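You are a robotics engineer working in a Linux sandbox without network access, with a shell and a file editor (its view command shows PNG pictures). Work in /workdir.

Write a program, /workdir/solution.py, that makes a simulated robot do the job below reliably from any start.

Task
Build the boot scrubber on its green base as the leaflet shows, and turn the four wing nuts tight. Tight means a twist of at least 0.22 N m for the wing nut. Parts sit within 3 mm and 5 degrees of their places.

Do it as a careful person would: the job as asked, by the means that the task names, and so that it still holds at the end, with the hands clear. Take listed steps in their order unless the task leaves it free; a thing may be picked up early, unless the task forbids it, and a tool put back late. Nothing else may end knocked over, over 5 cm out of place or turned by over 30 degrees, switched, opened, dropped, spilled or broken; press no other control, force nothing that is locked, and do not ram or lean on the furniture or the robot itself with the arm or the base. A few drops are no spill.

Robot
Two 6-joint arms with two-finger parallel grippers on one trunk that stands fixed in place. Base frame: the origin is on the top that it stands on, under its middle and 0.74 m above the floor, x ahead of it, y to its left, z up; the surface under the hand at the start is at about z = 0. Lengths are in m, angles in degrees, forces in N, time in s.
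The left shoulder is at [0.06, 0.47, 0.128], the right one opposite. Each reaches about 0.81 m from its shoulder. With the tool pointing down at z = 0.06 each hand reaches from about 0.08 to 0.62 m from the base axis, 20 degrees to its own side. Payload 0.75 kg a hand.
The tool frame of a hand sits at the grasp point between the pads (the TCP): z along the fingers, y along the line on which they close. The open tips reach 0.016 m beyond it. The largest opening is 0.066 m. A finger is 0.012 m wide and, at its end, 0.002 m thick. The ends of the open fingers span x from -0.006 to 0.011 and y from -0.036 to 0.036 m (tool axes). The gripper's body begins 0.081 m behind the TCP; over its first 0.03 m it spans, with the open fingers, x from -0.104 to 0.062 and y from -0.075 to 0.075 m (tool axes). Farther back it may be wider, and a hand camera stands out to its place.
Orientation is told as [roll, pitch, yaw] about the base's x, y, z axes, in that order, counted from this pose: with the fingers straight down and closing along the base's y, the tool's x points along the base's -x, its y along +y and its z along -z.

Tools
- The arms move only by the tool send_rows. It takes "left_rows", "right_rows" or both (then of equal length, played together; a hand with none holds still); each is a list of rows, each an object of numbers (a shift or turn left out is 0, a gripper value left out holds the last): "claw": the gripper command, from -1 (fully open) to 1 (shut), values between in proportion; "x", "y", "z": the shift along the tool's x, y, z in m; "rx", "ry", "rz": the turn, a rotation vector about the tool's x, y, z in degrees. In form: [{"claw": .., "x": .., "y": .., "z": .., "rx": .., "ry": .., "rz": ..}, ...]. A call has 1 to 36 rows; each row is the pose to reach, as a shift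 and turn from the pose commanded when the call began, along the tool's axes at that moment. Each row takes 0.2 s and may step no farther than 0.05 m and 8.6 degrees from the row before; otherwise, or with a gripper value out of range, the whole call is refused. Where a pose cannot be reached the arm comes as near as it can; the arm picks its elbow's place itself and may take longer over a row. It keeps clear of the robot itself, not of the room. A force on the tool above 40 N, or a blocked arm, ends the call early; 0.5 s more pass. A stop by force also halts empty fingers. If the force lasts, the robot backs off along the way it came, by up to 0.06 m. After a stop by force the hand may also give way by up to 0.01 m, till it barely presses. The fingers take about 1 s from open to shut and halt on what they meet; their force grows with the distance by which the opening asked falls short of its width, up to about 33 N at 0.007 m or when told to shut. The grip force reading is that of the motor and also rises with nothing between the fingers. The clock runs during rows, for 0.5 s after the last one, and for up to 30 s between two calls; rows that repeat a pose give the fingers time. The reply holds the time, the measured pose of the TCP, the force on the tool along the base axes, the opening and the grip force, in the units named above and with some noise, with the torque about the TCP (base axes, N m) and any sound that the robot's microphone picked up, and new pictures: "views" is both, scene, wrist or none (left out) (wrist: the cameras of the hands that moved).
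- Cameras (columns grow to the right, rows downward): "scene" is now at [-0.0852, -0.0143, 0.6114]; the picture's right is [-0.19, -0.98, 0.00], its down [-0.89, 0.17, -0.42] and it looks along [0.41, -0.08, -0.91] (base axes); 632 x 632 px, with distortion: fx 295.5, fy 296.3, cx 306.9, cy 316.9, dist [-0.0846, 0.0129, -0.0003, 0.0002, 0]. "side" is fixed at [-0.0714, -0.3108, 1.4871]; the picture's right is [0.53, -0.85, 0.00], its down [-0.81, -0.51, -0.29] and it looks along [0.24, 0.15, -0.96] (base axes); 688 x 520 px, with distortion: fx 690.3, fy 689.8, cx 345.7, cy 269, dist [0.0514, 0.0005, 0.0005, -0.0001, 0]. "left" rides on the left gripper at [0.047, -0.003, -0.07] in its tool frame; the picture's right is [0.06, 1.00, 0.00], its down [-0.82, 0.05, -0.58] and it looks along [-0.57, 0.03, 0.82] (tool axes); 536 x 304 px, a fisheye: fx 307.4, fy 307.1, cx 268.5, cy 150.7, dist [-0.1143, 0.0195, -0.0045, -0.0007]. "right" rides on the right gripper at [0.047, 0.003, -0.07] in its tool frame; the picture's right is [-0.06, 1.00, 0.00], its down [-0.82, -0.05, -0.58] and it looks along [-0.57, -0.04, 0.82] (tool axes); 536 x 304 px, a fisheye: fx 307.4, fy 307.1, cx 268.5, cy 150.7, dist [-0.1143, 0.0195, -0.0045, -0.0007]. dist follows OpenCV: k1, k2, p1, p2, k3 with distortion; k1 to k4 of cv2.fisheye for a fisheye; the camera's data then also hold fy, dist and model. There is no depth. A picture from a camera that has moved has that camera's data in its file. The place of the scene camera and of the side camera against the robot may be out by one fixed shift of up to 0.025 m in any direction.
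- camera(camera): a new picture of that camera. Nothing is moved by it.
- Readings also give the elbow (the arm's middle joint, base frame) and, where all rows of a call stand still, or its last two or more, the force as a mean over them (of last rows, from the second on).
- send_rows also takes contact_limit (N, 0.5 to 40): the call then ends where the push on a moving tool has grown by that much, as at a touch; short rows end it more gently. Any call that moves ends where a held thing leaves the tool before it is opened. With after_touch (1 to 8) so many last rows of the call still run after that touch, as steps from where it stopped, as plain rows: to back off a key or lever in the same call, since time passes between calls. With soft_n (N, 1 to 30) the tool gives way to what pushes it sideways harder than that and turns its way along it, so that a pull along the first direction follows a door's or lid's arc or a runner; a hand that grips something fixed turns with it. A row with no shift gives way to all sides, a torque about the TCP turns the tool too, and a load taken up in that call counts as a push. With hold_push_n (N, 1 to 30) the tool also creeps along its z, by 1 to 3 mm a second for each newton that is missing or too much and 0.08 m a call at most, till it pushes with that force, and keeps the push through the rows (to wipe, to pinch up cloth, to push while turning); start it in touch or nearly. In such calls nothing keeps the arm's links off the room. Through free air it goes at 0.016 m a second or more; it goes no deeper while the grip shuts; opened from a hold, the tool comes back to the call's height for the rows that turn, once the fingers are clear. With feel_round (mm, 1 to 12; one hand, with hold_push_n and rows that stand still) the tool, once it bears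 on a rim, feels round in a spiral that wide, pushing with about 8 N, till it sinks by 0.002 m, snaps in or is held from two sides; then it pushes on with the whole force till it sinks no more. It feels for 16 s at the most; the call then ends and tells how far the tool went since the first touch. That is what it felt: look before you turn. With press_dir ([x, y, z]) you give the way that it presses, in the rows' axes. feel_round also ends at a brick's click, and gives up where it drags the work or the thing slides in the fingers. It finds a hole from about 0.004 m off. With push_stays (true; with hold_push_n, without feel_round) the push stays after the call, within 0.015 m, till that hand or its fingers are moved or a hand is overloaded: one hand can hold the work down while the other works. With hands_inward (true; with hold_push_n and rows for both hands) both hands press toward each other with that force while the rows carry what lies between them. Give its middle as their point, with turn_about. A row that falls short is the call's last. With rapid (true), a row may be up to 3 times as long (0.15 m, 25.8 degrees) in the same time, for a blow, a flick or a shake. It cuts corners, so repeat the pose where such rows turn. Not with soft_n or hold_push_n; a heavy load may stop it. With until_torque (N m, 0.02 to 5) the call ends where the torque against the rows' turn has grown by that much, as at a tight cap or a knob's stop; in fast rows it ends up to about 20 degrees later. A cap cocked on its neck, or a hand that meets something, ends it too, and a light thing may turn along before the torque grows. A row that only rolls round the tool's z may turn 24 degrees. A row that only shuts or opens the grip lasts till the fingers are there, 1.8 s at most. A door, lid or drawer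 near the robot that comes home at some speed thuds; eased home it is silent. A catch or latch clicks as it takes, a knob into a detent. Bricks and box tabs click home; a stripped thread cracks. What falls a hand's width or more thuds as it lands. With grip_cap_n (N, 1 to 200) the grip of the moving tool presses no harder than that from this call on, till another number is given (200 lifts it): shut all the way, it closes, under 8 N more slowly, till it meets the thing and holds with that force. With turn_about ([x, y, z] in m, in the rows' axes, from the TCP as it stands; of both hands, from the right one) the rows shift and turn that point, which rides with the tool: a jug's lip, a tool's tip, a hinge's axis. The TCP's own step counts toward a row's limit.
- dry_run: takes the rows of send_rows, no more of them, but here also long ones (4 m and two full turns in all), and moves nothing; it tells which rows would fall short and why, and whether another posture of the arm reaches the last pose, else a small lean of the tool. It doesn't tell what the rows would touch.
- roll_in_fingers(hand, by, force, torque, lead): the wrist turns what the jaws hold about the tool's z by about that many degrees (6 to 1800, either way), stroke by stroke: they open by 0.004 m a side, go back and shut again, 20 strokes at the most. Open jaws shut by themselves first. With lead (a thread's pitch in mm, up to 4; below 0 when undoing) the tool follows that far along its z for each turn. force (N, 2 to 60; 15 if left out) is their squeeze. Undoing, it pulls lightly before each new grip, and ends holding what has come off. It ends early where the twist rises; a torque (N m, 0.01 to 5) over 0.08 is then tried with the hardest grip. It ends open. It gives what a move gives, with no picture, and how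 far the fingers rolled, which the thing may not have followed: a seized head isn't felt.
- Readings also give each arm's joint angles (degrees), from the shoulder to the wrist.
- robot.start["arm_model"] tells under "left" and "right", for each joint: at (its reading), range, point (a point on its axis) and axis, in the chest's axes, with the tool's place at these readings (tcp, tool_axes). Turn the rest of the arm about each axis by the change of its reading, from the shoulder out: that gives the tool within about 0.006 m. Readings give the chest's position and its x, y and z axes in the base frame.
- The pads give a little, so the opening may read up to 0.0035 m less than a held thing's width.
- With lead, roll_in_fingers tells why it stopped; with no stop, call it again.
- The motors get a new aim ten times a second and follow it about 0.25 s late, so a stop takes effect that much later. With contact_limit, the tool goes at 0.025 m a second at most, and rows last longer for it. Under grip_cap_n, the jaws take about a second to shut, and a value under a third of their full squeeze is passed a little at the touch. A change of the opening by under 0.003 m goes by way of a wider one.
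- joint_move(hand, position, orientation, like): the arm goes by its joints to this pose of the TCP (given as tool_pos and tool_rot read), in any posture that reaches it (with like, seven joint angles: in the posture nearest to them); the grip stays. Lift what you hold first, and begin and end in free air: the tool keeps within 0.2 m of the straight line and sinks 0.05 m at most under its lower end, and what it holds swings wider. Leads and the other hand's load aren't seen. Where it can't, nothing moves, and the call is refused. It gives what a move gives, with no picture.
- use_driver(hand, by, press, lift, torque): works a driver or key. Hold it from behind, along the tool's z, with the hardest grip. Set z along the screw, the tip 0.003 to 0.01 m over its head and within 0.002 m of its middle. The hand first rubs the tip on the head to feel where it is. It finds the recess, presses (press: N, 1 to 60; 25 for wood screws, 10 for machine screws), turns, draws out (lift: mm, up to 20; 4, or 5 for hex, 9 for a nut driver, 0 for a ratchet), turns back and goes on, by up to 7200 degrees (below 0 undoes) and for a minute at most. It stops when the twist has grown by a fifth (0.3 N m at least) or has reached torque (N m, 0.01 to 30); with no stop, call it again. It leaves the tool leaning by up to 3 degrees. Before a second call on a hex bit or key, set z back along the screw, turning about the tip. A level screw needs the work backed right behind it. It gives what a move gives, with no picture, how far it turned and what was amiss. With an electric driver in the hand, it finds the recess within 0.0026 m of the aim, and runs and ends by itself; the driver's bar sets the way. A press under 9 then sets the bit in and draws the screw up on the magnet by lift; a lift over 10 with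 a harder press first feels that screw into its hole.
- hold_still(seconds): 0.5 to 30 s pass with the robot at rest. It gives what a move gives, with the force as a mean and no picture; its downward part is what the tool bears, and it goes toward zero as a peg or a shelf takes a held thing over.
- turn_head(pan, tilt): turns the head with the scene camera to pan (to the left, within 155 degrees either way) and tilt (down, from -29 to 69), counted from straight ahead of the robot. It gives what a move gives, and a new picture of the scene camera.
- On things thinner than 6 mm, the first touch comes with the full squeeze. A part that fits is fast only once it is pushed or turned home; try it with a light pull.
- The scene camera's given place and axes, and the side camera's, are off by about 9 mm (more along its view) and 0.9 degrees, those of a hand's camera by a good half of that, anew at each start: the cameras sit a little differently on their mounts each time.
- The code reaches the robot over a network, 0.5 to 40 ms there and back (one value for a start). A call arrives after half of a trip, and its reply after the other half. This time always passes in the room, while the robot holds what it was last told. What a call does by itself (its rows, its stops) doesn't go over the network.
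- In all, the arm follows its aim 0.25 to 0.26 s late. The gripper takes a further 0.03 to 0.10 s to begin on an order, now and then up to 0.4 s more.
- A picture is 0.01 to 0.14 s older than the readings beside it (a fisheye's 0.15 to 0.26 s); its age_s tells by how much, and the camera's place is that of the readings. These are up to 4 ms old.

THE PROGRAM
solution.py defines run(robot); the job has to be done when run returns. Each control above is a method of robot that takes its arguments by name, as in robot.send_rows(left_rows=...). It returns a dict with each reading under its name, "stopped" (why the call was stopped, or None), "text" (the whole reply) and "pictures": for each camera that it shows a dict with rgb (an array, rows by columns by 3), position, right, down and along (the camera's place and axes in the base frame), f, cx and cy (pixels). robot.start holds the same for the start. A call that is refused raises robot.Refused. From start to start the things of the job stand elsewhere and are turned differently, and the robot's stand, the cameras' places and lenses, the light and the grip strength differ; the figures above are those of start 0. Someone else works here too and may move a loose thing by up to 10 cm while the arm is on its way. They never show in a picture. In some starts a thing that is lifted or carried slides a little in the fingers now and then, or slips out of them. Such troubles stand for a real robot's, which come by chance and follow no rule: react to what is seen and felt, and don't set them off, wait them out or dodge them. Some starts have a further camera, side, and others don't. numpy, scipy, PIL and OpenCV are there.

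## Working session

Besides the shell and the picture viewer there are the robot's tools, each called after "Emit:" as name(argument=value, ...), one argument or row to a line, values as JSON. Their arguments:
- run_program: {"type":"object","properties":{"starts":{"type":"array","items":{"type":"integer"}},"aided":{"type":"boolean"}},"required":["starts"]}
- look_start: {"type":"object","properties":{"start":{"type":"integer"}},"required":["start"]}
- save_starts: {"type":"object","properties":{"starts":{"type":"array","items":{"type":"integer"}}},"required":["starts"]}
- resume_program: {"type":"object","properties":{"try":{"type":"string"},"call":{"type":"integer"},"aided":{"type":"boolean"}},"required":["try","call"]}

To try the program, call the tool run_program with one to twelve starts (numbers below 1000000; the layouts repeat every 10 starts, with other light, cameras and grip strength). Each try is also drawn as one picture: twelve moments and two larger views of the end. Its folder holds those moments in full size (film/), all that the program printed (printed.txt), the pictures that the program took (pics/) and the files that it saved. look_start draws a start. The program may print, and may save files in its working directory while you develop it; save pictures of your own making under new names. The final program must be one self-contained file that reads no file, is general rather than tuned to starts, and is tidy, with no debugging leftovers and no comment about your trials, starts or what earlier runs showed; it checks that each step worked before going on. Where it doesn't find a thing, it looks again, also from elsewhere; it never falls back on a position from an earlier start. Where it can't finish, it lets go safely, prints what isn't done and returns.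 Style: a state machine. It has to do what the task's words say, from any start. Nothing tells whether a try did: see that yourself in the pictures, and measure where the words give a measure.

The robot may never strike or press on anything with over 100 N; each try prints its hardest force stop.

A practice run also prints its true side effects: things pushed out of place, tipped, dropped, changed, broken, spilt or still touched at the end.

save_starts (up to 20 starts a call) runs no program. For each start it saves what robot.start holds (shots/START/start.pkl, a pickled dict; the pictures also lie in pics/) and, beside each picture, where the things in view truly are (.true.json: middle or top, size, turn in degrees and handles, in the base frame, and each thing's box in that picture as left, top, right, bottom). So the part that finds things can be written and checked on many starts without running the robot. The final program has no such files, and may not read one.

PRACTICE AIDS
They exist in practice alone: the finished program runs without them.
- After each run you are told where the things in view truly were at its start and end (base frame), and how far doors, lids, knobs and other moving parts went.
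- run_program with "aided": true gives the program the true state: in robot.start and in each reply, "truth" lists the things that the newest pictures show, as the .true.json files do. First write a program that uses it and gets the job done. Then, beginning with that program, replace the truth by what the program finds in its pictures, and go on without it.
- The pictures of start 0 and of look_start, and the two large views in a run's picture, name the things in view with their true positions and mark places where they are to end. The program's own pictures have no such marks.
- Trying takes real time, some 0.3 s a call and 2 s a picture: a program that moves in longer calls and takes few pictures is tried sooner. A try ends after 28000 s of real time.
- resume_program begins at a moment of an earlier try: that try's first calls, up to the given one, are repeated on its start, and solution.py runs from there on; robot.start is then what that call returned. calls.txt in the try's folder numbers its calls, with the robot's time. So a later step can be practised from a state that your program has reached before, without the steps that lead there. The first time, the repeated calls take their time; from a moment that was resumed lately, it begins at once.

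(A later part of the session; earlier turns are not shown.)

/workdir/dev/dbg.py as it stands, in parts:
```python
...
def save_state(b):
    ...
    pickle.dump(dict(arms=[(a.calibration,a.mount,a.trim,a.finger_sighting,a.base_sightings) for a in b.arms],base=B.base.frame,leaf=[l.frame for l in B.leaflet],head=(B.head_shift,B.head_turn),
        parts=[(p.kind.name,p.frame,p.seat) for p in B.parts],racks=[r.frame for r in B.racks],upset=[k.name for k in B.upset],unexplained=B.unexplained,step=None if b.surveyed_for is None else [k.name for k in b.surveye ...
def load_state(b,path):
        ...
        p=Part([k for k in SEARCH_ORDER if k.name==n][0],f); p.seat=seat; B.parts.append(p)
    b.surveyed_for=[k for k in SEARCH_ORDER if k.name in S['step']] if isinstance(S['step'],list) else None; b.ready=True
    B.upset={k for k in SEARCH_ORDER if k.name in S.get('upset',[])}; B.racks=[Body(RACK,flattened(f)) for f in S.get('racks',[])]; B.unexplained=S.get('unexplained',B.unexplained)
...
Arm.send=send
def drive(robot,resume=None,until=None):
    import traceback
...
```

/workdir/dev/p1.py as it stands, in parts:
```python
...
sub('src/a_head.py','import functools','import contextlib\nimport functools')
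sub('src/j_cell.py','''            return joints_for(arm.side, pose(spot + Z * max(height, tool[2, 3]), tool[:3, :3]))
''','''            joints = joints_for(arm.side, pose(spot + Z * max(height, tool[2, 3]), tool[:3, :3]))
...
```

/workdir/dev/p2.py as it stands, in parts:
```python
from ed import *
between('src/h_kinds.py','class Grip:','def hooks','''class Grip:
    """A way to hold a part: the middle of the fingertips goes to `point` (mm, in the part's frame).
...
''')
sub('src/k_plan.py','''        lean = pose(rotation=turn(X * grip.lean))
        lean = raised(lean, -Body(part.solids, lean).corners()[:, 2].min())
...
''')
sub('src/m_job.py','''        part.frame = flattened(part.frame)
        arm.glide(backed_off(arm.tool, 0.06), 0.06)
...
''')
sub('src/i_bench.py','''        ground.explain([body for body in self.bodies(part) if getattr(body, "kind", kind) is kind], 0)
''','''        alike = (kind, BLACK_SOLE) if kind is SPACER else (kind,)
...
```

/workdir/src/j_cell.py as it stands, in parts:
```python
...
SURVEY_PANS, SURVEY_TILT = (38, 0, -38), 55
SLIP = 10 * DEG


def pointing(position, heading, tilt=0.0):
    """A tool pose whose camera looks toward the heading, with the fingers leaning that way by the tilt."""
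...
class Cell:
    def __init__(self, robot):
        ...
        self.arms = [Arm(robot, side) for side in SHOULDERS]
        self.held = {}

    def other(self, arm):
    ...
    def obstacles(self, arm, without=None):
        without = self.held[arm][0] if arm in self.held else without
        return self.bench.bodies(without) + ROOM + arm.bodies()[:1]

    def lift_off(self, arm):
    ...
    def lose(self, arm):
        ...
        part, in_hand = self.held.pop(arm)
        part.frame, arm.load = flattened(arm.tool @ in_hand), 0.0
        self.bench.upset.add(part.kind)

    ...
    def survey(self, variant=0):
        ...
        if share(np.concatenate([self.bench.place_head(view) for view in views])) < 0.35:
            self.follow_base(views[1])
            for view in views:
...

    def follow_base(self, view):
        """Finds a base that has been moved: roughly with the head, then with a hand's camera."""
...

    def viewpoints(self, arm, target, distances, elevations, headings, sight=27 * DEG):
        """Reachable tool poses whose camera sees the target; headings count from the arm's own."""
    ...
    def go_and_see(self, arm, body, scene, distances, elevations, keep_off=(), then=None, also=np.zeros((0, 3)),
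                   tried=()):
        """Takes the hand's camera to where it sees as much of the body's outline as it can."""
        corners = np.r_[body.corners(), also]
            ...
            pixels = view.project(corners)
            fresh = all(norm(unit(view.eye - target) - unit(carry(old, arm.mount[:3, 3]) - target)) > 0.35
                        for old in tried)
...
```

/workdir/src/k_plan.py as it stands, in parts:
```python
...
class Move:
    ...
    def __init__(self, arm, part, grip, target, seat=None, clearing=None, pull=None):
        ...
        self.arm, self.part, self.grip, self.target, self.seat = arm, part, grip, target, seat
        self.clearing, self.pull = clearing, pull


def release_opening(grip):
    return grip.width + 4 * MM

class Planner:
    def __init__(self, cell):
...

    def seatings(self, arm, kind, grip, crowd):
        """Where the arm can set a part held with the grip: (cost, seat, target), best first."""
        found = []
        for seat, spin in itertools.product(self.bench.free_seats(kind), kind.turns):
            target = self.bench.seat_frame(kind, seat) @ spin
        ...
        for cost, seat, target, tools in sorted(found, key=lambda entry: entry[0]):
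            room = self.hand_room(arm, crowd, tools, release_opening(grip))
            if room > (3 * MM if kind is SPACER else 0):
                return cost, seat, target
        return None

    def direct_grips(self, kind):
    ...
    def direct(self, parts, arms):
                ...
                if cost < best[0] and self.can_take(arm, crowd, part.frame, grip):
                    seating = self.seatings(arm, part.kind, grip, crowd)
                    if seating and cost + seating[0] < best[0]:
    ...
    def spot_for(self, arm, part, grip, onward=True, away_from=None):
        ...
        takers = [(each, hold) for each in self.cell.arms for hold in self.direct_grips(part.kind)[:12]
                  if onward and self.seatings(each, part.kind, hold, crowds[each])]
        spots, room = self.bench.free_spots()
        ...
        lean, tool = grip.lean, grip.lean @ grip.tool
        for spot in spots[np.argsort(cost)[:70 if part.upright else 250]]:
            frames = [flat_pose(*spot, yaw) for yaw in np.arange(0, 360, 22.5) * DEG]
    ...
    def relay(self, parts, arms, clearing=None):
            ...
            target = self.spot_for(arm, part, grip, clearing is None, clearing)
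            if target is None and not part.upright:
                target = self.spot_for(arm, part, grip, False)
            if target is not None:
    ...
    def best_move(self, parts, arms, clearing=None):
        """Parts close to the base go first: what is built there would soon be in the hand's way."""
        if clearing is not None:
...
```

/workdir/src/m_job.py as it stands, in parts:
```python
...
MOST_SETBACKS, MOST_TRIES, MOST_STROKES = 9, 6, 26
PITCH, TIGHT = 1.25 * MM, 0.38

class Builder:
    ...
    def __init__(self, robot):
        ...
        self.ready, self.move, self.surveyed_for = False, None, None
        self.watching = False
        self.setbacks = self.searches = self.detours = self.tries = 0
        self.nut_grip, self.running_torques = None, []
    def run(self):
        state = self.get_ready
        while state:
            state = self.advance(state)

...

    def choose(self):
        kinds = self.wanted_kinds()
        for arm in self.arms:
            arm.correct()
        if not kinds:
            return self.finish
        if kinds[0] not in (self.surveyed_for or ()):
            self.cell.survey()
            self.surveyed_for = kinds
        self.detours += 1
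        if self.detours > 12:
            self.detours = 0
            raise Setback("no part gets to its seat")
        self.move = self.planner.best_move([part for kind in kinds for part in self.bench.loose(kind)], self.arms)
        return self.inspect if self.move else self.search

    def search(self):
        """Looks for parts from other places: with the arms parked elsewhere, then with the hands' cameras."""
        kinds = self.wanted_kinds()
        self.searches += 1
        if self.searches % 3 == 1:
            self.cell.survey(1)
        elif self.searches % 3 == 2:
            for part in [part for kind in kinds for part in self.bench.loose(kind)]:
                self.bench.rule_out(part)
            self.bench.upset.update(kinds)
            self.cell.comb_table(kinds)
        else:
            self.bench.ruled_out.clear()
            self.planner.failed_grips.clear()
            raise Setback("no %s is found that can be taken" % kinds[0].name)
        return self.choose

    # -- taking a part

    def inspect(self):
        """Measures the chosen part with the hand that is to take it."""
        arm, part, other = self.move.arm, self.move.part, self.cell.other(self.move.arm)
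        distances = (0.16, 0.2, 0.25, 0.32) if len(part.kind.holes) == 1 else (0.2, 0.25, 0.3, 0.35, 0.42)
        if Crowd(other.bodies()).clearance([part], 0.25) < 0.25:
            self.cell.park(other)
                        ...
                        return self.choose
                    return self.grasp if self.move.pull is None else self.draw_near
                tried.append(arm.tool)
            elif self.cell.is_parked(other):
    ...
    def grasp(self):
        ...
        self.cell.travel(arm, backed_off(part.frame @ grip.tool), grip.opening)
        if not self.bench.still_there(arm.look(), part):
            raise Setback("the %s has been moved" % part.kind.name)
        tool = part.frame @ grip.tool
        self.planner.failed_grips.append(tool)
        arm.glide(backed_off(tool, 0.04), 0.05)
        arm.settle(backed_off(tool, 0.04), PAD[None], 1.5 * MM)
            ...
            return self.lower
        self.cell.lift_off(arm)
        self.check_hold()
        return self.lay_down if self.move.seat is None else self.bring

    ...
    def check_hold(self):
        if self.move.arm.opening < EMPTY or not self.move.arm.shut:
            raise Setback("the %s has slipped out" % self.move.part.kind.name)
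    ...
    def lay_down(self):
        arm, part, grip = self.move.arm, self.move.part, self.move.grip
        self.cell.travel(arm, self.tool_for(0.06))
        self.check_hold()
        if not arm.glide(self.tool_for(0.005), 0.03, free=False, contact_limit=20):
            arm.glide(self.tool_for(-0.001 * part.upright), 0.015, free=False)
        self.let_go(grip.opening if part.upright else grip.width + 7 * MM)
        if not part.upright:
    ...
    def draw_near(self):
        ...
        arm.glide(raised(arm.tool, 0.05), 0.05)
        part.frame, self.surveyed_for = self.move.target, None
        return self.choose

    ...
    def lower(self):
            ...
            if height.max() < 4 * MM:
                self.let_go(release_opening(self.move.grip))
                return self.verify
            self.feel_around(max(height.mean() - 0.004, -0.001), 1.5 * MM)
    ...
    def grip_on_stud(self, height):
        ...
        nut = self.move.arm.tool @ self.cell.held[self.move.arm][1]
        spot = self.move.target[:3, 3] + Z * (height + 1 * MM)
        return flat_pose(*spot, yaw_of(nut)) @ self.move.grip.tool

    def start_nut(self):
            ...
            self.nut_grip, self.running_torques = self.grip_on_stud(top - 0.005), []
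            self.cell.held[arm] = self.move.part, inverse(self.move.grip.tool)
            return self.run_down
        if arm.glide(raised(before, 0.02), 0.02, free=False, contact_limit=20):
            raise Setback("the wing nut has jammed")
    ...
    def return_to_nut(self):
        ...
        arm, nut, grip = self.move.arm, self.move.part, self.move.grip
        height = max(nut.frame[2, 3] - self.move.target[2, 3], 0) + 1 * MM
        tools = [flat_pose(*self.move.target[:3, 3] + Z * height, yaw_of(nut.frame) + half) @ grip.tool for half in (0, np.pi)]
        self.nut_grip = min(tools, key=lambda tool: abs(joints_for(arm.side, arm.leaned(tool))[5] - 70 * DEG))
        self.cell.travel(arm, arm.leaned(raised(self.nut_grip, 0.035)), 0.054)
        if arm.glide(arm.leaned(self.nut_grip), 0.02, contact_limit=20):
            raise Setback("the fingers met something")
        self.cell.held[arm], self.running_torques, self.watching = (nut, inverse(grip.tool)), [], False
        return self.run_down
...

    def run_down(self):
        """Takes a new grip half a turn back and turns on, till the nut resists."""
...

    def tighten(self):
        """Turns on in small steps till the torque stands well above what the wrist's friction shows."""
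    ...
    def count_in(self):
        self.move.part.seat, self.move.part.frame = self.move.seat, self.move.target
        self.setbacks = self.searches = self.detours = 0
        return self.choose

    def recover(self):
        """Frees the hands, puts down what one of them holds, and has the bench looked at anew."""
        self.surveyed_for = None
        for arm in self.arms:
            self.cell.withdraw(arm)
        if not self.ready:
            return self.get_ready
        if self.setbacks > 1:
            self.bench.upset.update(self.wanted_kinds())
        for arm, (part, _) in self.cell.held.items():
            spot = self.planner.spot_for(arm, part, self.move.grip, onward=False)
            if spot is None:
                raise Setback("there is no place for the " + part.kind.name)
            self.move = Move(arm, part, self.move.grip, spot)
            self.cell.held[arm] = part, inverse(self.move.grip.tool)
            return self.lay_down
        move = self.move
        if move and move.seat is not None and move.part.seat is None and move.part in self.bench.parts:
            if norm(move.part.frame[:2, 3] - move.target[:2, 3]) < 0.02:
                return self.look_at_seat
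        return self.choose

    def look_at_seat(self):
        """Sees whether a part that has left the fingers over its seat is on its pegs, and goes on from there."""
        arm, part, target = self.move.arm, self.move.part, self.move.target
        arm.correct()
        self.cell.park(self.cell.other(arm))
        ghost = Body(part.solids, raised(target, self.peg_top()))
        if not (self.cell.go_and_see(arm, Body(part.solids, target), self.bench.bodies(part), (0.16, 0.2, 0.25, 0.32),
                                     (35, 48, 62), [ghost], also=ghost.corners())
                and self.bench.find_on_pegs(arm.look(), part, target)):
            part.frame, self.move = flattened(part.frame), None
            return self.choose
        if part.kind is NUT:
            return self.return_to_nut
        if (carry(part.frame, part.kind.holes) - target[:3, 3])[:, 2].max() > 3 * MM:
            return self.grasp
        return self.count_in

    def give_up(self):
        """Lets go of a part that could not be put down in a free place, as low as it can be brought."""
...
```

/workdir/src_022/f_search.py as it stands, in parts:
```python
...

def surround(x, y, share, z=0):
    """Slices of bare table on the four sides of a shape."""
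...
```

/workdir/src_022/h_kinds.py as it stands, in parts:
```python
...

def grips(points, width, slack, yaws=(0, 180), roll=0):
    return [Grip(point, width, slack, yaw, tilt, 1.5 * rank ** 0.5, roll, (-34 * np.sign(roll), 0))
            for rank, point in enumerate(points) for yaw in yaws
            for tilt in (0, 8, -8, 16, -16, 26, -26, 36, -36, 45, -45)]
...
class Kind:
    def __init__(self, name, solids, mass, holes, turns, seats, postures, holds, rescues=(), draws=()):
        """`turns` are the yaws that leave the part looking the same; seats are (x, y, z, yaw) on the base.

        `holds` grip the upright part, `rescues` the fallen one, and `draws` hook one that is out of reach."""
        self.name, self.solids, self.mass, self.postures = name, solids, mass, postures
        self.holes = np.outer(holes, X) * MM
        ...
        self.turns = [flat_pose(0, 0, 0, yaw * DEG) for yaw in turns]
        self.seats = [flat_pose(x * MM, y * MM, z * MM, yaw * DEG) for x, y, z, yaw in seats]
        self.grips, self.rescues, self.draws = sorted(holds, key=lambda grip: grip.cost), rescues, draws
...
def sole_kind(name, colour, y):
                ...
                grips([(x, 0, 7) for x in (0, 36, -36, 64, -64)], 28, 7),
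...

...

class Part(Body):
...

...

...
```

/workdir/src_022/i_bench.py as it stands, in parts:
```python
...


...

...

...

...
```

```bash
cd /workdir/dev; python3 - <<'E'
from ed import *
# A
sub('src/i_bench.py','''        steel = part.kind in (BAR, NUT)
        if (share(support) > 0.3 and norm(gap(part.frame, start)[:3]) < 5 * MM
                and (steel or agreement(view, part, scene) > 0.2)):
            return True
''','''        colours = 0.3 if part.kind in (BAR, NUT) else agreement(view, part, scene)
        if support[0, 1] < 12 and colours > 0.5:
            part.frame = start
            return True
        if share(support) > 0.3 and colours > 0.2 and norm(gap(part.frame, start)[:3]) < 5 * MM:
            return True
''',
'''ROOM = [Body([box((-100, 900), (-900, 900), (-23, -3), TABLE, False),
              box((WALL / MM, 800), (-900, 900), (0, 700), CLUTTER, False)], pose()), Body(POLE, pose())]
''','''TABLE_TOP = [box((-100, 900), (-900, 900), (-23, -3), TABLE, False)]
ROOM = [Body([box((WALL / MM, 800), (-900, 900), (0, 700), CLUTTER, False)], pose()), Body(POLE, pose())]
''')
sub('src/j_cell.py','''        without = self.held[arm][0] if arm in self.held else without
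        return self.bench.bodies(without) + ROOM + arm.bodies()[:1]
''','''        """What the arm has to keep clear of. The table lies no higher than the part that is to be taken."""
        level = 0 if without is None else min(without.corners()[:, 2].min(), 0)
        without = self.held[arm][0] if arm in self.held else without
        return self.bench.bodies(without) + ROOM + [Body(TABLE_TOP, pose(Z * level))] + arm.bodies()[:1]
''')
sub('src/m_job.py','''        if not self.bench.still_there(arm.look(), part):
            raise Setback("the %s has been moved" % part.kind.name)
        tool = part.frame @ grip.tool
        self.planner.failed_grips.append(tool)
''','''        found = self.bench.still_there(arm.look(), part)
        tool = part.frame @ grip.tool
        self.planner.failed_grips.append(tool)
        if not found:
            raise Setback("the %s has been moved" % part.kind.name)
''',
# H
'''                self.let_go(release_opening(self.move.grip))
''','''                self.let_go(self.planner.widest_release(arm, self.move.grip))
''',
# E
'''        spot = self.move.target[:3, 3] + Z * (height + 1 * MM)
''','''        spot = self.move.target[:3, 3] + Z * (height + OVER_STRIP)
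''','PITCH, TIGHT = 1.25 * MM, 0.38','PITCH, TIGHT, OVER_STRIP, AROUND_NUT = 1.25 * MM, 0.38, 2.5 * MM, 0.054',
'self.move.target[2, 3], 0) + 1 * MM','self.move.target[2, 3], 0) + OVER_STRIP',
'''raised(self.nut_grip, 0.035)), 0.054)
        if arm.glide(arm.leaned(self.nut_grip), 0.02, contact_limit=20):
            raise Setback("the fingers met something")
''','''raised(self.nut_grip, 0.035)), AROUND_NUT)
''')
between('src/m_job.py','    def run_down(self','    def tighten(self','''    def regrip_nut(self, angle):
        """Lets go of the nut, turns the hand by the angle above it and shuts again. True if it has the hub."""
        arm = self.move.arm
        arm.set_opening(AROUND_NUT)
        self.nut_grip = raised(self.nut_grip, 0.016)
        arm.glide(arm.leaned(self.nut_grip), 0.05, free=False)
        self.sweep(angle, 0, 20 * DEG, rapid=True)
        self.nut_grip = raised(self.nut_grip, -0.016)
        if arm.glide(arm.leaned(self.nut_grip), 0.025, contact_limit=20):
            raise Setback("the fingers met something")
        arm.settle(arm.leaned(self.nut_grip), PAD[None], 1.2 * MM, 2)
        return -4.5 * MM < arm.set_opening(0) - self.move.grip.width < 4 * MM

    def run_down(self):
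        """Takes a new grip half a turn back and turns on, till the nut resists."""
        arm, grip = self.move.arm, self.move.grip
        while len(self.running_torques) < MOST_STROKES:
            if not (self.regrip_nut(-np.pi) or self.regrip_nut(np.pi / 2)):
                raise Setback("the fingers did not close on the wing nut")
            self.move.engaged = True
            height = (self.nut_grip @ inverse(grip.tool) - self.move.target)[2, 3] - OVER_STRIP
            angle = 90 * DEG - arm.reading[5]
            drop = np.clip(PITCH * angle / (2 * np.pi), 0, max(height, 0))
            stopped = self.sweep(angle, drop, 7 * DEG, until_torque=0.2)
            self.running_torques.append(self.twist_torque())
            self.move.part.frame = self.nut_grip @ inverse(grip.tool)
            if stopped:
                self.nut_grip = self.grip_on_stud(max(height - drop, 0))
                return self.tighten
        raise Setback("the wing nut turns without getting tight")

''')
between('src/k_plan.py','def release_opening','class Planner','')
sub('src/k_plan.py','self.clearing, self.pull = clearing, pull','self.clearing, self.pull, self.engaged = clearing, pull, False',
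'''            room = self.hand_room(arm, crowd, tools, release_opening(grip))
            if room > (3 * MM if kind is SPACER else 0):
                return cost, seat, target
        return None
''','''            room = self.hand_room(arm, crowd, tools, grip.width + 4 * MM)
            way = [Body(kind.solids, raised(target, height)) for height in np.arange(0, 0.11, 0.02)]
            if room > (3 * MM if kind is SPACER else 0) and strays.clearance(way, 2 * MM) > MM:
                return cost, seat, target
        return None

    def widest_release(self, arm, grip):
        """How far the fingers can open where they are, and on their way up."""
        crowd, tools = Crowd(self.cell.obstacles(arm)), [arm.tool, raised(arm.tool, 0.03)]
        openings = grip.width + np.array([14, 9, 4]) * MM
        return next((opening for opening in openings
                     if crowd.clearance([body for tool in tools for body in finger_bodies(tool, opening)]) > 1.5 * MM),
                    openings[-1])
''','''    def seatings(self, arm, kind, grip, crowd):
        """Where the arm can set a part held with the grip: (cost, seat, target), best first."""
        found = []
''','''    def seatings(self, arm, part, grip, crowd):
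        """Where the arm can best set a part held with the grip: (cost, seat, target), or None."""
        kind, found = part.kind, []
        strays = Crowd([other for other in self.bench.strays() if other is not part])
''','self.seatings(arm, part.kind, grip, crowd)','self.seatings(arm, part, grip, crowd)','self.seatings(each, part.kind, hold','self.seatings(each, part, hold')
E
grep -n "ROOM" ../src/*.py | cut -c1-170; grep -n "go_and_see\|stock\|== \|SETBACK" ../runs/022_start58/log.txt | sed -n '/^[0-9]*:\[11[0-9] /,$p' | cut -c1-150 | head -50
```

```text
../src/i_bench.py:5:ROOM = [Body([box((WALL / MM, 800), (-900, 900), (0, 700), CLUTTER, False)], pose()), Body(POLE, pose())]
../src/i_bench.py:82:        ground.explain(self.leaflet + ROOM[1:], 4)
../src/i_bench.py:181:        for solid, back, wire in Crowd(self.bodies() + ROOM[1:]).pieces:
../src/j_cell.py:47:        return self.bench.bodies(without) + ROOM + [Body(TABLE_TOP, pose(Z * level))] + arm.bodies()[:1]
../src/k_plan.py:90:        things = Crowd(self.bench.bodies(part) + ROOM[1:] + [each.bodies()[0] for each in self.cell.arms])
../src/k_plan.py:145:            crowd, things = Crowd(self.cell.obstacles(arm, part)), Crowd(self.bench.bodies(part) + ROOM[1:])
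105:[115 252 c12] == bring
107:[116 260 c12] SETBACK bring Setback('the right arm was stopped on its way') 
108:[116 260 c12] == recover
111:[118 262 c12] == look_at_seat
112:[120 266 c12]   go_and_see r True
116:[121 266 c12] == choose
117:[126 282 c13] stock sid(308,-452) sid(264,-348) red(423,228) red(103,271) bla(318,-82) cov(315,-548) cov(319,-608) scr(495,115) scr(587,49) spa(43
118:[126 282 c13] == inspect left red sole brush seat None tilt 0 at [423. 228.   0.] 88 to [140.   0.]
119:[128 292 c13]   go_and_see l True
122:[129 292 c13] == grasp left red sole brush seat None tilt 0 at [427. 218.   0.] 91 to [140.   0.]
131:[137 306 c14] == lay_down
136:[142 323 c14] == choose
137:[142 323 c14] == inspect right red sole brush seat 0 tilt 0 at [140.   0.   0.] 90 to [ 317. -176.]
138:[147 349 c14]   go_and_see r True
141:[148 349 c14] == grasp right red sole brush seat 0 tilt 0 at [138.   0.   1.] 90 to [ 317. -176.]
153:[158 366 c14] == bring
154:[162 388 c15]   go_and_see l True
155:[162 388 c15] == align
164:[168 392 c15] == insert
178:[177 408 c15] == lower
185:[182 412 c16] == verify
188:[185 415 c16] == count_in
189:[185 415 c16] == choose
190:[185 415 c16] == inspect left red sole brush seat None tilt 0 at [103. 272.   0.] 42 to [140.   0.]
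191:[186 420 c16]   go_and_see l True
194:[187 420 c16] == grasp left red sole brush seat None tilt 0 at [105. 261.   0.] 43 to [140.   0.]
203:[194 433 c17] == lay_down
208:[200 446 c17] == choose
209:[200 446 c17] == inspect right red sole brush seat 1 tilt 0 at [140.   0.   0.] 90 to [ 317. -130.]
210:[204 466 c17]   go_and_see r True
213:[205 466 c17] == grasp right red sole brush seat 1 tilt 0 at [138.   1.   1.] 90 to [ 317. -130.]
222:[212 479 c17] == bring
223:[215 499 c18]   go_and_see l True
224:[215 499 c18] == align
233:[221 503 c18] == insert
241:[226 509 c18] == lower
248:[231 513 c18] == verify
251:[234 516 c19] == count_in
252:[234 516 c19] == choose
253:[234 516 c19] == search
254:[241 535 c20] stock sid(310,-452) sid(264,-348) bla(318,-82) cov(315,-548) cov(307,-596) scr(495,113) scr(587,49) spa(456,-504) spa(427,-335) spa(
255:[241 535 c20] == choose
256:[241 535 c20] == search
257:[247 552 c21] == choose
258:[247 552 c21] == inspect right black sole brush seat None tilt 36 at [ 135. -412.    0.] 109 to [ 100. -250.]
259:[248 556 c21]   go_and_see r True
263:[250 558 c21]   go_and_see r True
266:[251 558 c21] == choose
267:[259 584 c22] stock sid(310,-452) sid(264,-348) cov(315,-548) cov(319,-608) scr(495,113) scr(587,53) spa(427,-331) spa(458,-504) spa(477,-366) spa
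268:[259 584 c22] == search
```

```bash
cd /workdir/dev; python3 - <<'E'
from ed import *
sub('src/i_bench.py','ROOM[1:]','ROOM'); sub('src/k_plan.py','ROOM[1:]','ROOM')
sub('src/m_job.py','self.move.part.frame = self.nut_grip @ inverse(grip.tool)','self.move.part.frame = raised(self.nut_grip, -OVER_STRIP) @ inverse(grip.tool)')
sub('src/f_search.py','''def surround(''','''def skin(solids, count, random):
    """Points spread evenly over the outside of a shape, with their normals and materials."""
    solids = [solid for solid in solids if solid.material not in (HOLE, RIDGE)]
    corners = Body(solids, pose()).corners()
    points = random.uniform(corners.min(0) - MM, corners.max(0) + MM, (60 * count, 3))
    distances = np.array([solid.distance(points) for solid in solids])
    chosen = np.flatnonzero(abs(distances.min(0) - 0.5 * MM) < 0.5 * MM)[:count]
    owners = [solids[index] for index in distances.argmin(0)[chosen]]
    normals = [solid.planes[(solid.planes @ np.r_[point, 1]).argmax(), :3] for solid, point in zip(owners, points[chosen])]
    return points[chosen], np.array(normals), np.array([solid.material for solid in owners])


class Traces:
    """What pictures from several sides show that the known things do not explain."""

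    def __init__(self, views, scene):
        self.views, self.depths, self.gains, self.random = views, [], [], np.random.default_rng(0)
        matches = np.maximum(REWARDS, np.eye(12, dtype=np.float32))
        for view in views:
            pixels = np.indices(view.labels.shape)[::-1].reshape(2, -1).T
            depth, expected = cast(scene + view.screens, view.eye, view.rays(pixels))
            fitting, explained = matches[:, view.labels.ravel()], matches[expected, view.labels.ravel()]
            gains = fitting - explained + 0.25 * (1 - fitting) * (1 - explained)
            self.gains.append(gains * ((expected != CLUTTER) & view.shows(pixels)))
            self.depths.append(depth)

    def gain(self, points, materials, normals=None):
        """How much better the pictures are explained by the materials at the points, on average."""
        total = 0
        for view, depth, gains in zip(self.views, self.depths, self.gains):
            pixels, toward = view.project(points), view.eye - points
            index = np.where(view.shows(pixels), np.round(pixels) @ (1, view.rgb.shape[1]), 0).astype(int)
            facing = 1 if normals is None else 4 * np.maximum((normals * unit(toward)).sum(-1), 0)
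            total = total + gains[materials, index] * facing * (norm(toward) < depth[index] + 3 * MM)
        return total / len(self.views)

    def best_poses(self, solids, centre, radius):
        """The poses, turned in any way, at which a shape explains most: (score, pose), best first."""
        random = self.random
        points, normals, materials = skin(solids, 160, random)
        middle = points.mean(0)
        levers = np.maximum(np.sqrt(points.var(0).sum() - points.var(0)), 0.015)

        def scores(places, spins):
            turned = spins.as_matrix().transpose(0, 2, 1)
            return self.gain((points - middle) @ turned + places[:, None], materials, normals @ turned).mean(1)

        spots = random.uniform((-radius, -radius, 0), (radius, radius, 0.13), (60000, 3)) + centre * (1, 1, 0)
        promise = np.max([self.gain(spots, material) for material in set(materials)], 0).clip(0.01) ** 4
        places = spots[random.choice(len(spots), 6000, p=promise / promise.sum())]
        spins = Rotation.from_quat(random.normal(size=(len(places), 4)))
        score = np.concatenate([scores(places[i:i + 1000], spins[i:i + 1000]) for i in range(0, len(places), 1000)])
        for count, stride in zip(np.geomspace(100, 12, 30).astype(int), np.geomspace(0.012, MM, 30)):
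            kept = np.argsort(-score)[:count].repeat(14)
            steps = stride * random.normal(size=(len(kept), 6)) * (random.random((len(kept), 6)) < 0.5)
            steps[::14] = 0
            places = places[kept] + spins[kept].apply(steps[:, :3])
            spins = spins[kept] * Rotation.from_rotvec(steps[:, 3:] / levers)
            score = scores(places, spins)
            best = score.reshape(-1, 14).argmax(1) + np.arange(count) * 14
            places, spins, score = places[best], spins[best], score[best]
        return [(score[i], pose(places[i], spins[i].as_matrix()) @ pose(-middle)) for i in np.argsort(-score)]


def surround(''')
sub('src/h_kinds.py','''def grips(points, width, slack, yaws=(0, 180), roll=0):
    return [Grip(point, width, slack, yaw, tilt, 1.5 * rank ** 0.5, roll, (-34 * np.sign(roll), 0))
''','''def grips(points, width, slack, yaws=(0, 180), roll=0, cost=0):
    return [Grip(point, width, slack, yaw, tilt, cost + 1.5 * rank ** 0.5, roll, (56 * np.sign(roll) - roll, 0))
''','''    def __init__(self, name, solids, mass, holes, turns, seats, postures, holds, rescues=(), draws=()):
        """`turns` are the yaws that leave the part looking the same; seats are (x, y, z, yaw) on the base.

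        `holds` grip the upright part, `rescues` the fallen one, and `draws` hook one that is out of reach."""
''','''    def __init__(self, name, solids, mass, holes, turns, seats, postures, holds, rescues=(), draws=(), flips=False):
        """`turns` are the yaws that a seat allows; seats are (x, y, z, yaw) on the base.

        `holds` grip the upright part, `rescues` the fallen one, and `draws` hook one that is out of reach.
        A part that `flips` is the same upside down."""
''','''        self.seats = [flat_pose(''','''        height = Body(solids, pose()).corners()[:, 2].max()
        self.likenesses = self.turns[::6 if name == "wing nut" else 1]
        self.likenesses += [pose(Z * height, turn(Y * np.pi)) @ spin for spin in self.likenesses if flips]
        self.seats = [flat_pose(''','''        self.kind, self.seat = kind, None
''','''        self.kind, self.seat, self.astray = kind, None, False
''','''        return self.kind.grips if self.upright else self.kind.rescues
''','''        if self.astray:
            return [*self.kind.grips, *self.kind.rescues]
        return self.kind.grips if self.upright else self.kind.rescues

    def come_to_rest(self, frame):
        """Takes on a measured pose. The part is astray unless it lies on the table in one of its postures."""
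        level, self.frame = max(((posture.rest[2, :3] @ (frame @ likeness)[2, :3], frame @ likeness)
                                 for posture in self.kind.postures for likeness in self.kind.likenesses),
                                key=lambda pair: pair[0])
        self.astray = level < np.cos((16 if len(self.kind.holes) == 1 else 8) * DEG) or \\
            np.sort(self.corners()[:, 2])[3] > 4 * MM
''')
E
grep -n "def come_to_rest" -A9 ../src/h_kinds.py
```

```text
118:    def come_to_rest(self, frame):
119-        """Takes on a measured pose. The part is astray unless it lies on the table in one of its postures."""
120-        level, self.frame = max(((posture.rest[2, :3] @ (frame @ likeness)[2, :3], frame @ likeness)
121-                                 for posture in self.kind.postures for likeness in self.kind.likenesses),
122-                                key=lambda pair: pair[0])
123-        self.astray = level < np.cos((16 if len(self.kind.holes) == 1 else 8) * DEG) or \
124-            np.sort(self.corners()[:, 2])[3] > 4 * MM
125-
126-    def is_among(self, parts, radius):
127-        return any(part.kind is self.kind and norm(part.frame[:2, 3] - self.frame[:2, 3]) < radius for part in parts)
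```

```bash
cd /workdir/dev; python3 - <<'E'
from ed import *
sub('src/h_kinds.py','rescues=(), draws=(), flips=False):','rescues=(), draws=()):',
'''out of reach.
        A part that `flips` is the same upside down."""''','''out of reach."""''',
'''        height = Body(solids, pose()).corners()[:, 2].max()
        self.likenesses = self.turns[::6 if name == "wing nut" else 1]
        self.likenesses += [pose(Z * height, turn(Y * np.pi)) @ spin for spin in self.likenesses if flips]
''','''        corners = np.concatenate([solid.corners for solid in solids if solid.material not in (HOLE, RIDGE)])
        flip = pose(Z * corners[:, 2].max(), turn(Y * np.pi))
        self.likenesses = [frame for spin in self.turns for frame in (spin, flip @ spin)
                           if norm(carry(frame, corners)[:, None] - corners).min(1).max() < MM]
''','''class Part(Body):
''','''class Part(Body):
    """A part that is `astray` has fallen, and may lie in any way on or against other things."""

''',
'''                grips([(60 * a, 3, 8) for a in SIGNS], 16, 7, roll=90), hooks((-68, 68), -14, 14, 6))''',
'''                grips([(x * a, 3, 8) for x in (60, 74) for a in SIGNS], 16, 7, roll=90)
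                + grips([(x, 3, 22.5) for x in (0, 30, -30)], 45, 6, roll=90, cost=6)
                + grips([(x, 0, 12) for x in (0, 36, -36, 64, -64)], 28, 7, roll=180), hooks((-68, 68), -14, 14, 6))''',
'''           grips([(x, 2, 2) for x in (0, 40, -40)], 4, 6, roll=90), hooks''',
'''           grips([(x, 2, 2) for x in (0, 40, -40)], 4, 6, roll=90)
           + grips([(x, 0, 10) for x in (0, 40, -40)], 26, 7, roll=180, cost=3), hooks''',
'''            grips([(66 * a, -5, 20) for a in SIGNS], 40, 7, roll=-90), hooks''',
'''            grips([(66 * a, -5, 20) for a in SIGNS], 40, 7, roll=-90)
            + grips([(x, 5, 20) for x in (0, 40, -40)], 40, 7, roll=90), hooks''',
'''draws=hooks((-68, 68), -14, 14, 0))''','''
             grips([(x, 2, 4) for x in (0, 40, -40)], 8, 7, roll=90), hooks((-68, 68), -14, 14, 0))''',
'''28, 6), 
''','''28, 6),
''')
between('src/h_kinds.py','    def come_to_rest','    def is_among','''    def come_to_rest(self, frame):
        """Takes on a measured pose; of those that look alike, the one nearest to a known posture."""
        ups = np.array([posture.rest[2, :3] for posture in self.kind.postures])
        self.frame = max((frame @ likeness for likeness in self.kind.likenesses), key=lambda each: (ups @ each[2, :3]).max())

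''')
sub('src/i_bench.py','''    def free_seats(self''','''    def strays(self):
        return [part for part in self.parts if part.astray]

    def free_seats(self''',
'''if part.seat is None and whole_table]''','''if part.seat is None and not part.astray and whole_table]''',
'''        if whole_table:
            ground.crop_to_table()
''','''        ground.crop_to_table()
''',
'''    def free_spots(self''','''    def trace(self, views, part, radius):
        """Finds a fallen part, within the radius of its place, in pictures from several sides. True if it is there."""
        scene, trials = self.bodies(part), []
        for view in views:
            fit([(view, self.base, scene)], [Belief([view], 1 * MM, 0.2 * DEG)], (4, 3, 2))
        traces = Traces(views, scene + ROOM + [Body(TABLE_TOP, pose())])
        for score, frame in traces.best_poses(part.solids, part.frame[:3, 3], radius)[:6]:
            trial = Part(part.kind, frame)
            support = fit([(view, trial, scene + [trial]) for view in views],
                          [Belief([trial], 4 * MM, 6 * DEG)], (10, 7, 5, 3, 2))
            trials.append((min(share(support), 2 * score), trial.frame))
        support, frame = max(trials, key=lambda pair: pair[0])
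        if support > 0.4:
            part.come_to_rest(frame)
        return support > 0.4

    def free_spots(self''')
between('src/i_bench.py','    def place_head','    def find_leaflet','''    def head_frame(self, view):
        return pose(view.given[:3, 3] + self.head_shift, view.given[:3, :3] @ self.head_turn)

    def place_head(self, view):
        """Finds the pose of the head's camera. Returns the support that the base gives to it."""
        view.frame = self.head_frame(view)
        built = [self.base] + self.seated()
        return fit([(view, self.base, built)], [Belief([view], 4 * MM, 0.4 * DEG)], (4, 3, 2))

    def track_base(self, view, reach, step, least):
        """Looks for the base within reach of its place, and moves it there with all that is on it."""
        start, base = self.base.frame, Body(BASE, self.base.frame)
        search_pose([(view, base, [base] + self.seated())], start, (reach, reach, 0, 0, 0, reach / 0.2),
                    (step,) * 5 + (step / 0.12,))
        built = [base] + [Body(part.solids, base.frame @ inverse(start) @ part.frame) for part in self.seated()]
        belief = Belief(built, (step, step, 1e-5), (1e-4, 1e-4, step / 0.12))
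        found = share(fit([(view, base, built)], [belief], (4, 3, 2))) > least
        for body in [self.base] + self.seated() if found else ():
            body.frame = base.frame @ inverse(start) @ body.frame
        return found

''')
sub('src/j_cell.py','''        self.held = {}
''','''        self.held, self.patches = {}, []
''','''        part.frame, arm.load = flattened(arm.tool @ in_hand), 0.0
''','''        part.frame, part.astray, arm.load = flattened(arm.tool @ in_hand), True, 0.0
''','self.follow_base(views[1])','self.follow_base()')
between('src/j_cell.py','    def follow_base','    def viewpoints','''    def arms_near(self, point):
        return sorted(self.arms, key=lambda arm: norm(SHOULDERS[arm.side] - point))

    def follow_base(self):
        """Finds the base anew with a hand's camera; if it has been moved far, first roughly with the head."""
        bench, tried = self.bench, []
        for rank in (0, 1, 0):
            arm = self.arms_near(bench.base.frame[:3, 3])[rank]
            self.park(self.other(arm))
            if self.go_and_see(arm, bench.base, bench.bodies(), (0.3, 0.36, 0.42, 0.48), (48, 62, 76), tried=tried):
                if bench.track_base(arm.look(), 0.024, 2 * MM, 0.6):
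                    return
                tried.append(arm.tool)
            for arm in self.arms:
                self.park(arm)
            view = self.head_view(0)
            view.frame = bench.head_frame(view)
            bench.track_base(view, 0.11, 4 * MM, 0.45)
        raise Setback("the base is lost")

    def views_around(self, spot):
        """Up to four pictures of a place, from different sides."""
        region, views, tried = Body(REGION, pose(spot * (1, 1, 0))), [], []
        for arm in np.repeat(self.arms_near(spot), 2):
            self.park(self.other(arm))
            if self.go_and_see(arm, region, [region], (0.3, 0.36, 0.44), (48, 62, 76), tried=tried, apart=0.6):
                views.append(arm.look())
                views[-1].screens += self.other(arm).bodies() + arm.bodies()[:1]
                tried.append(arm.tool)
        return views

    def comb_table(self, kinds):
        """Goes on looking over the table, patch by patch, with the hands' cameras till a part of the kinds shows."""
        self.patches = self.patches or sorted(PATCHES, key=lambda patch: -norm(patch - self.bench.base.frame[:3, 3]))
        while self.patches and not any(map(self.bench.loose, kinds)):
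            patch = self.patches.pop()
            arm = self.arms_near(patch)[0]
            crowd = Crowd(self.obstacles(arm))
            tools = [tool for tool in self.viewpoints(arm, patch, (0.3, 0.36), (75, 60, 45), range(-90, 91, 30), 25 * DEG)
                     if crowd.clearance(self.moving_bodies(arm, joints_for(arm.side, tool), WIDE_OPEN), 0.04) >= 0.04]
            if tools:
                try:
                    self.travel(arm, tools[len(tools) // 6], WIDE_OPEN)
                except Setback:
                    continue
                view = arm.look()
                view.screens += self.other(arm).bodies() + arm.bodies()[:1]
                self.bench.take_stock([view], whole_table=False)

''')
sub('src/j_cell.py','''SLIP = 10 * DEG
''','''SLIP = 10 * DEG
PATCHES = np.array(list(itertools.product((0.16, 0.36, 0.56), np.arange(-0.6, 0.61, 0.2), [0.0])))
REGION = [lathe(0, 0, [(115, 0), (115, 20)], WOOD, 8)]
''','''                   tried=()):
''','''                   tried=(), apart=0.35):
''',' - target)) > 0.35',' - target)) > apart')
sub('src/k_plan.py','70 if part.upright else 250','250 if grip in part.kind.rescues else 70',
'''            if target is None and not part.upright:
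''','''            if target is None and (part.astray or not part.upright):
''','''        """Parts close to the base go first: what is built there would soon be in the hand's way."""''',
'''        """Parts on or close to the base go first: what is built there would soon be in the hand's way."""''')
between('src/m_job.py','    def choose(self','    # -- taking a part','''    def choose(self):
        kinds = self.wanted_kinds()
        for arm in self.arms:
            arm.correct()
        if not kinds:
            return self.finish
        if self.shaken:
            return self.review
        if kinds[0] not in (self.surveyed_for or ()):
            self.cell.survey()
            self.surveyed_for = kinds
        self.detours += 1
        if self.detours > 12:
            self.detours = 0
            raise Setback("no part gets to its seat")
        self.move = self.planner.best_move([part for kind in kinds for part in self.bench.loose(kind)], self.arms)
        if self.move is None:
            return self.search
        return self.take() if self.move.part.astray else self.inspect

    def take(self):
        return self.grasp if self.move.pull is None else self.draw_near

    def search(self):
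        """Looks for parts from other places: with the arms parked elsewhere, then with the hands' cameras."""
        bench, kinds = self.bench, self.wanted_kinds()
        parts = [part for kind in kinds for part in bench.loose(kind)]
        self.searches, self.detours = self.searches + (not self.cell.patches), 0
        if self.searches % 4 == 1:
            self.cell.survey(1)
        elif self.searches % 4 == 2:
            bench.upset.update(kinds)
            for part in parts:
                self.hunt(part)
            for kind in [kind for kind in kinds if len(bench.loose(kind)) < len(bench.free_seats(kind))]:
                bench.parts.append(Part(kind, bench.base.frame))
                self.hunt(bench.parts[-1])
        elif self.searches % 4 == 3:
            for part in parts:
                bench.rule_out(part)
            self.cell.comb_table(kinds)
        else:
            bench.ruled_out.clear()
            self.planner.failed_grips.clear()
            raise Setback("no %s is found that can be taken" % kinds[0].name)
        return self.choose

    def hunt(self, part):
        """Looks from several sides for a part that may lie in any way near its place, or forgets it."""
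        part.astray = True
        views = self.cell.views_around(part.frame[:3, 3])
        if len(views) < 2 or not self.bench.trace(views, part, 0.17):
            self.bench.parts.remove(part)

''')
sub('src/m_job.py','''                    return self.grasp if self.move.pull is None else self.draw_near
                tried''','''                    return self.take()
                tried''',
'''        self.bench.rule_out(part)
        if part.kind is NUT and views:
''','''        self.bench.rule_out(part)
        if part.kind in self.bench.upset:
            self.bench.parts.append(Part(part.kind, part.frame))
            self.hunt(self.bench.parts[-1])
        if part.kind is NUT and views:
''',
'''        self.cell.lift_off(arm)
        self.check_hold()
''','''        if part.astray:
            part.astray = False
            self.cell.withdraw(arm)
        else:
            self.cell.lift_off(arm)
        self.check_hold()
''',
'''        if self.move.arm.opening < EMPTY or not self.move.arm.shut:''','''        if self.move.arm.opening < EMPTY or not self.move.arm.shut or self.move.arm not in self.cell.held:''',
'''        self.cell.travel(arm, self.tool_for(0.06))
''','''        rescued = grip in part.kind.rescues
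        self.cell.travel(arm, self.tool_for(0.06))
''','-0.001 * part.upright','0 if rescued else -MM','grip.opening if part.upright else grip.width + 7 * MM','grip.width + 7 * MM if rescued else grip.opening',
'''        part.frame, self.surveyed_for = self.move.target, None
''','''        part.frame, part.astray, self.surveyed_for = self.move.target, False, None
''','self.watching = False\n        self.setbacks','self.watching = self.shaken = False\n        self.setbacks',
'''        self.move.part.seat, self.move.part.frame = self.move.seat, self.move.target
''','''        self.move.part.seat, self.move.part.frame = self.move.seat, self.move.target
        self.cell.patches = []
''')
between('src/m_job.py','    def recover(self','    def give_up','''    def recover(self):
        """Frees the hands, puts down what one of them holds, and has the bench looked at anew."""
        self.surveyed_for = None
        for arm in self.arms:
            if arm in self.cell.held and self.move.engaged:
                del self.cell.held[arm]
                arm.set_opening(AROUND_NUT)
            self.cell.withdraw(arm)
        if not self.ready:
            return self.get_ready
        self.shaken = True
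        if self.setbacks > 1:
            self.bench.upset.update(self.wanted_kinds())
        for arm, (part, _) in self.cell.held.items():
            spot = self.planner.spot_for(arm, part, self.move.grip, onward=False)
            if spot is None:
                raise Setback("there is no place for the " + part.kind.name)
            self.move = Move(arm, part, self.move.grip, spot)
            self.cell.held[arm] = part, inverse(self.move.grip.tool)
            return self.lay_down
        return self.choose

    def review(self):
        """After a setback, finds the base anew and sees what has become of the part that was being moved."""
        move, start = self.move, self.bench.base.frame
        self.cell.follow_base()
        self.shaken = False
        if move and move.part.seat is None and move.part in self.bench.parts:
            if move.seat is not None and (move.engaged or norm(move.part.frame[:2, 3] - move.target[:2, 3]) < 0.02):
                move.target = self.bench.base.frame @ inverse(start) @ move.target
                return self.look_at_seat
            if move.part.astray:
                self.hunt(move.part)
        self.move = None
        return self.choose

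    def look_at_seat(self):
        """Sees whether a part that has left the fingers over its seat is on its pegs, and goes on from there."""
        arm, part, target = self.move.arm, self.move.part, self.move.target
        self.cell.park(self.cell.other(arm))
        ghost = Body(part.solids, raised(target, self.peg_top()))
        found = (self.cell.go_and_see(arm, Body(part.solids, target), self.bench.bodies(part), (0.16, 0.2, 0.25, 0.32),
                                      (35, 48, 62), [ghost], also=ghost.corners())
                 and self.bench.find_on_pegs(arm.look(), part, target))
        if not (found or self.move.engaged):
            self.move = None
            self.hunt(part)
            return self.choose
        part.astray = self.move.engaged = False
        if part.kind is NUT:
            return self.return_to_nut
        if (carry(part.frame, part.kind.holes) - target[:3, 3])[:, 2].max() > 3 * MM:
            return self.grasp
        return self.count_in

''')
sub('src/m_job.py','''            self.cell.held[arm] = self.move.part, inverse(self.move.grip.tool)
            return self.run_down
''','''            self.cell.held[arm], self.move.engaged = (self.move.part, inverse(self.move.grip.tool)), True
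            return self.run_down
''')
sub('dev/dbg.py',"parts=[(p.kind.name,p.frame,p.seat) for p in B.parts],","parts=[(p.kind.name,p.frame,p.seat) for p in B.parts],astray=[p.astray for p in B.parts],",
"    b.surveyed_for=[k","    for p,a in zip(B.parts,S.get('astray',[])): p.astray=a\n    b.surveyed_for=[k")
E
cat >> dbg.py <<'E'
_trace=Bench.trace
def trace(B,views,part,radius):
    pickle.dump(dict(views=[(dict(rgb=v.rgb,f=v.focal[0],fy=v.focal[1],cx=v.centre[0],cy=v.centre[1],dist=v.dist,model='fisheye',position=v.eye,right=v.frame[:3,0],down=v.frame[:3,1],along=v.frame[:3,2]),[(_SOL.index(id(s.solids)),s.frame) for s in v.screens]) for v in views],
        base=B.base.frame,leaf=[l.frame for l in B.leaflet],racks=[r.frame for r in B.racks],parts=[(p.kind.name,p.frame,p.seat) for p in B.parts if p is not part],part=(part.kind.name,part.frame),radius=radius),open('hunt_%d.pkl'%CALLS[0],'wb'))
    r=_trace(B,views,part,radius); log('  TRACE',part.kind.name,r,len(views),(part.frame[:3,3]*1e3).round(),'up',part.frame[2,:3]); return r
SOLIDS=[FINGERS[-1],FINGERS[1],ARM_FOOT,*ARM_LINKS,PALM]; _SOL=[id(s) for s in SOLIDS]
Bench.trace=trace
wrap_log(Bench,'track_base',lambda B,r,*a:log('  track_base',r,B.base.frame[:3,3]*1e3,yaw_of(B.base.frame)/DEG))
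E
python3 t22.py 0 7 | cut -c1-250; ls ../runs/022_start58/state_1*; sed -n 115,122p ../runs/022_start58/calls.txt
```

```text
0 16 1.3s redR16 blaR blaR16 redL>(0.14,0.00) redR scrL>(0.14,0.00) scrR scrL>(0.14,0.00) scrR spaR spaR spaR spaR16 sidR sidR8 covR covR winR8>(0.14,0.00) winR winR
7 16 1.1s redL blaL redL blaL scrL scrL spaR spaR8 spaL16 spaR>(0.14,0.00) spaL sidR16 sidR>(0.14,0.00) sidL covR covR>(0.14,0.00) covL winL winR
../runs/022_start58/state_103.pkl
../runs/022_start58/state_121.pkl
../runs/022_start58/state_142.pkl
../runs/022_start58/state_185.pkl
115 252.5 s send_rows
116 260.3 s send_rows
117 261.2 s send_rows
118 262.1 s send_rows
119 262.9 s joint_move
120 265.7 s send_rows
121 265.7 s camera
122 273.5 s send_rows
```

```bash
cd /workdir/dev; python3 - <<'E'
from ed import *
sub('src/m_job.py','''        if not (found or self.move.engaged):
''','''        if not (found or (self.move.engaged and self.setbacks < 4)):
''','''        part.astray = self.move.engaged = False
        if part.kind is NUT:
''','''        part.astray, self.move.engaged = False, part.kind is NUT
        if part.kind is NUT:
''','''            self.move.engaged = True
            height''','''            height''')
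sub('dev/dbg.py','def drive(robot,resume=None,until=None):','def drive(robot,resume=None,until=None,prepare=None):','    while state:\n','    if prepare: prepare(b)\n    while state:\n')
E
cat > e12.py <<'E'
from dbg import *
RESUME='/workdir/runs/022_start58/state_121.pkl'
def prepare(b):
    p=min(b.bench.loose(BLACK_SOLE),key=lambda p:norm(p.frame[:3,3]-b.bench.base.frame[:3,3])); p.astray=True
    b.move=Move(b.arms[1],p,p.kind.grips[0],p.frame); b.shaken=True
def run(robot): drive(robot,RESUME,lambda b,name:not b.bench.free_seats(BLACK_SOLE),prepare)
E
python3 mk.py dbg.py e12.py
```

```text
(no output)
```

Emit:
resume_program(
  try="022_start58",
  call=118,
)

```text
start 58: the program ran to its end; ended at 448 s after 81 calls; force stops 0; side effects: none; picture: runs/023_start58/film.png
truly, at the start (base frame, m): black sole brush middle [0.238, 0.037, 0.023], turned -74.0 degrees; red sole brush middle [0.422, 0.221, 0.023], turned 1.0 degrees; red sole brush middle [0.101, 0.263, 0.023], turned 133.0 degrees; black sole brush middle [0.289, 0.185, 0.023], turned -91.0 degrees; scraper bar middle [0.489, 0.11, 0.016], turned -100.0 degrees; yellow side brush middle [0.264, -0.351, 0.02], turned -81.0 degrees; cover strip middle [0.305, -0.526, 0.018], turned -90.0 degrees; scraper bar middle [0.583, 0.052, 0.016], turned -99.0 degrees; yellow side brush middle [0.31, -0.453, 0.02], turned -95.0 degrees; cover strip middle [0.305, -0.584, 0.018], turned -90.0 degrees; spacer tube middle [0.454, -0.49, 0.018], turned -96.0 degrees; spacer tube middle [0.472, -0.353, 0.018], turned -6.0 degrees; spacer tube middle [0.423, -0.322, 0.018], turned -29.0 degrees; spacer tube middle [0.169, -0.577, 0.018], turned 129.0 degrees; wing nut middle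 [0.438, -0.444, 0.01], turned 176.0 degrees; wing nut middle [0.526, -0.115, 0.01], turned 38.0 degrees
truly, at the end (base frame, m): black sole brush middle [0.316, -0.218, 0.032], turned -90.0 degrees; red sole brush middle [0.422, 0.221, 0.023], turned 1.0 degrees; red sole brush middle [0.101, 0.263, 0.023], turned 133.0 degrees; black sole brush middle [0.315, -0.081, 0.032], turned -90.0 degrees; scraper bar middle [0.489, 0.11, 0.016], turned -100.0 degrees; yellow side brush middle [0.264, -0.351, 0.02], turned -81.0 degrees; cover strip middle [0.305, -0.526, 0.018], turned -90.0 degrees; scraper bar middle [0.583, 0.052, 0.016], turned -99.0 degrees; yellow side brush middle [0.31, -0.453, 0.02], turned -95.0 degrees; cover strip middle [0.305, -0.584, 0.018], turned -90.0 degrees; spacer tube middle [0.454, -0.49, 0.018], turned -96.0 degrees; spacer tube middle [0.472, -0.353, 0.018], turned -6.0 degrees; spacer tube middle [0.423, -0.322, 0.018], turned -29.0 degrees; spacer tube middle [0.169, -0.577, 0.018], turned 129.0 degrees; wing nut middle [0.438, -0.444, 0.01], turned 176.0 degrees; wing nut middle [0.526, -0.115, 0.01], turned 38.0 degrees
t 448 calls 202
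```

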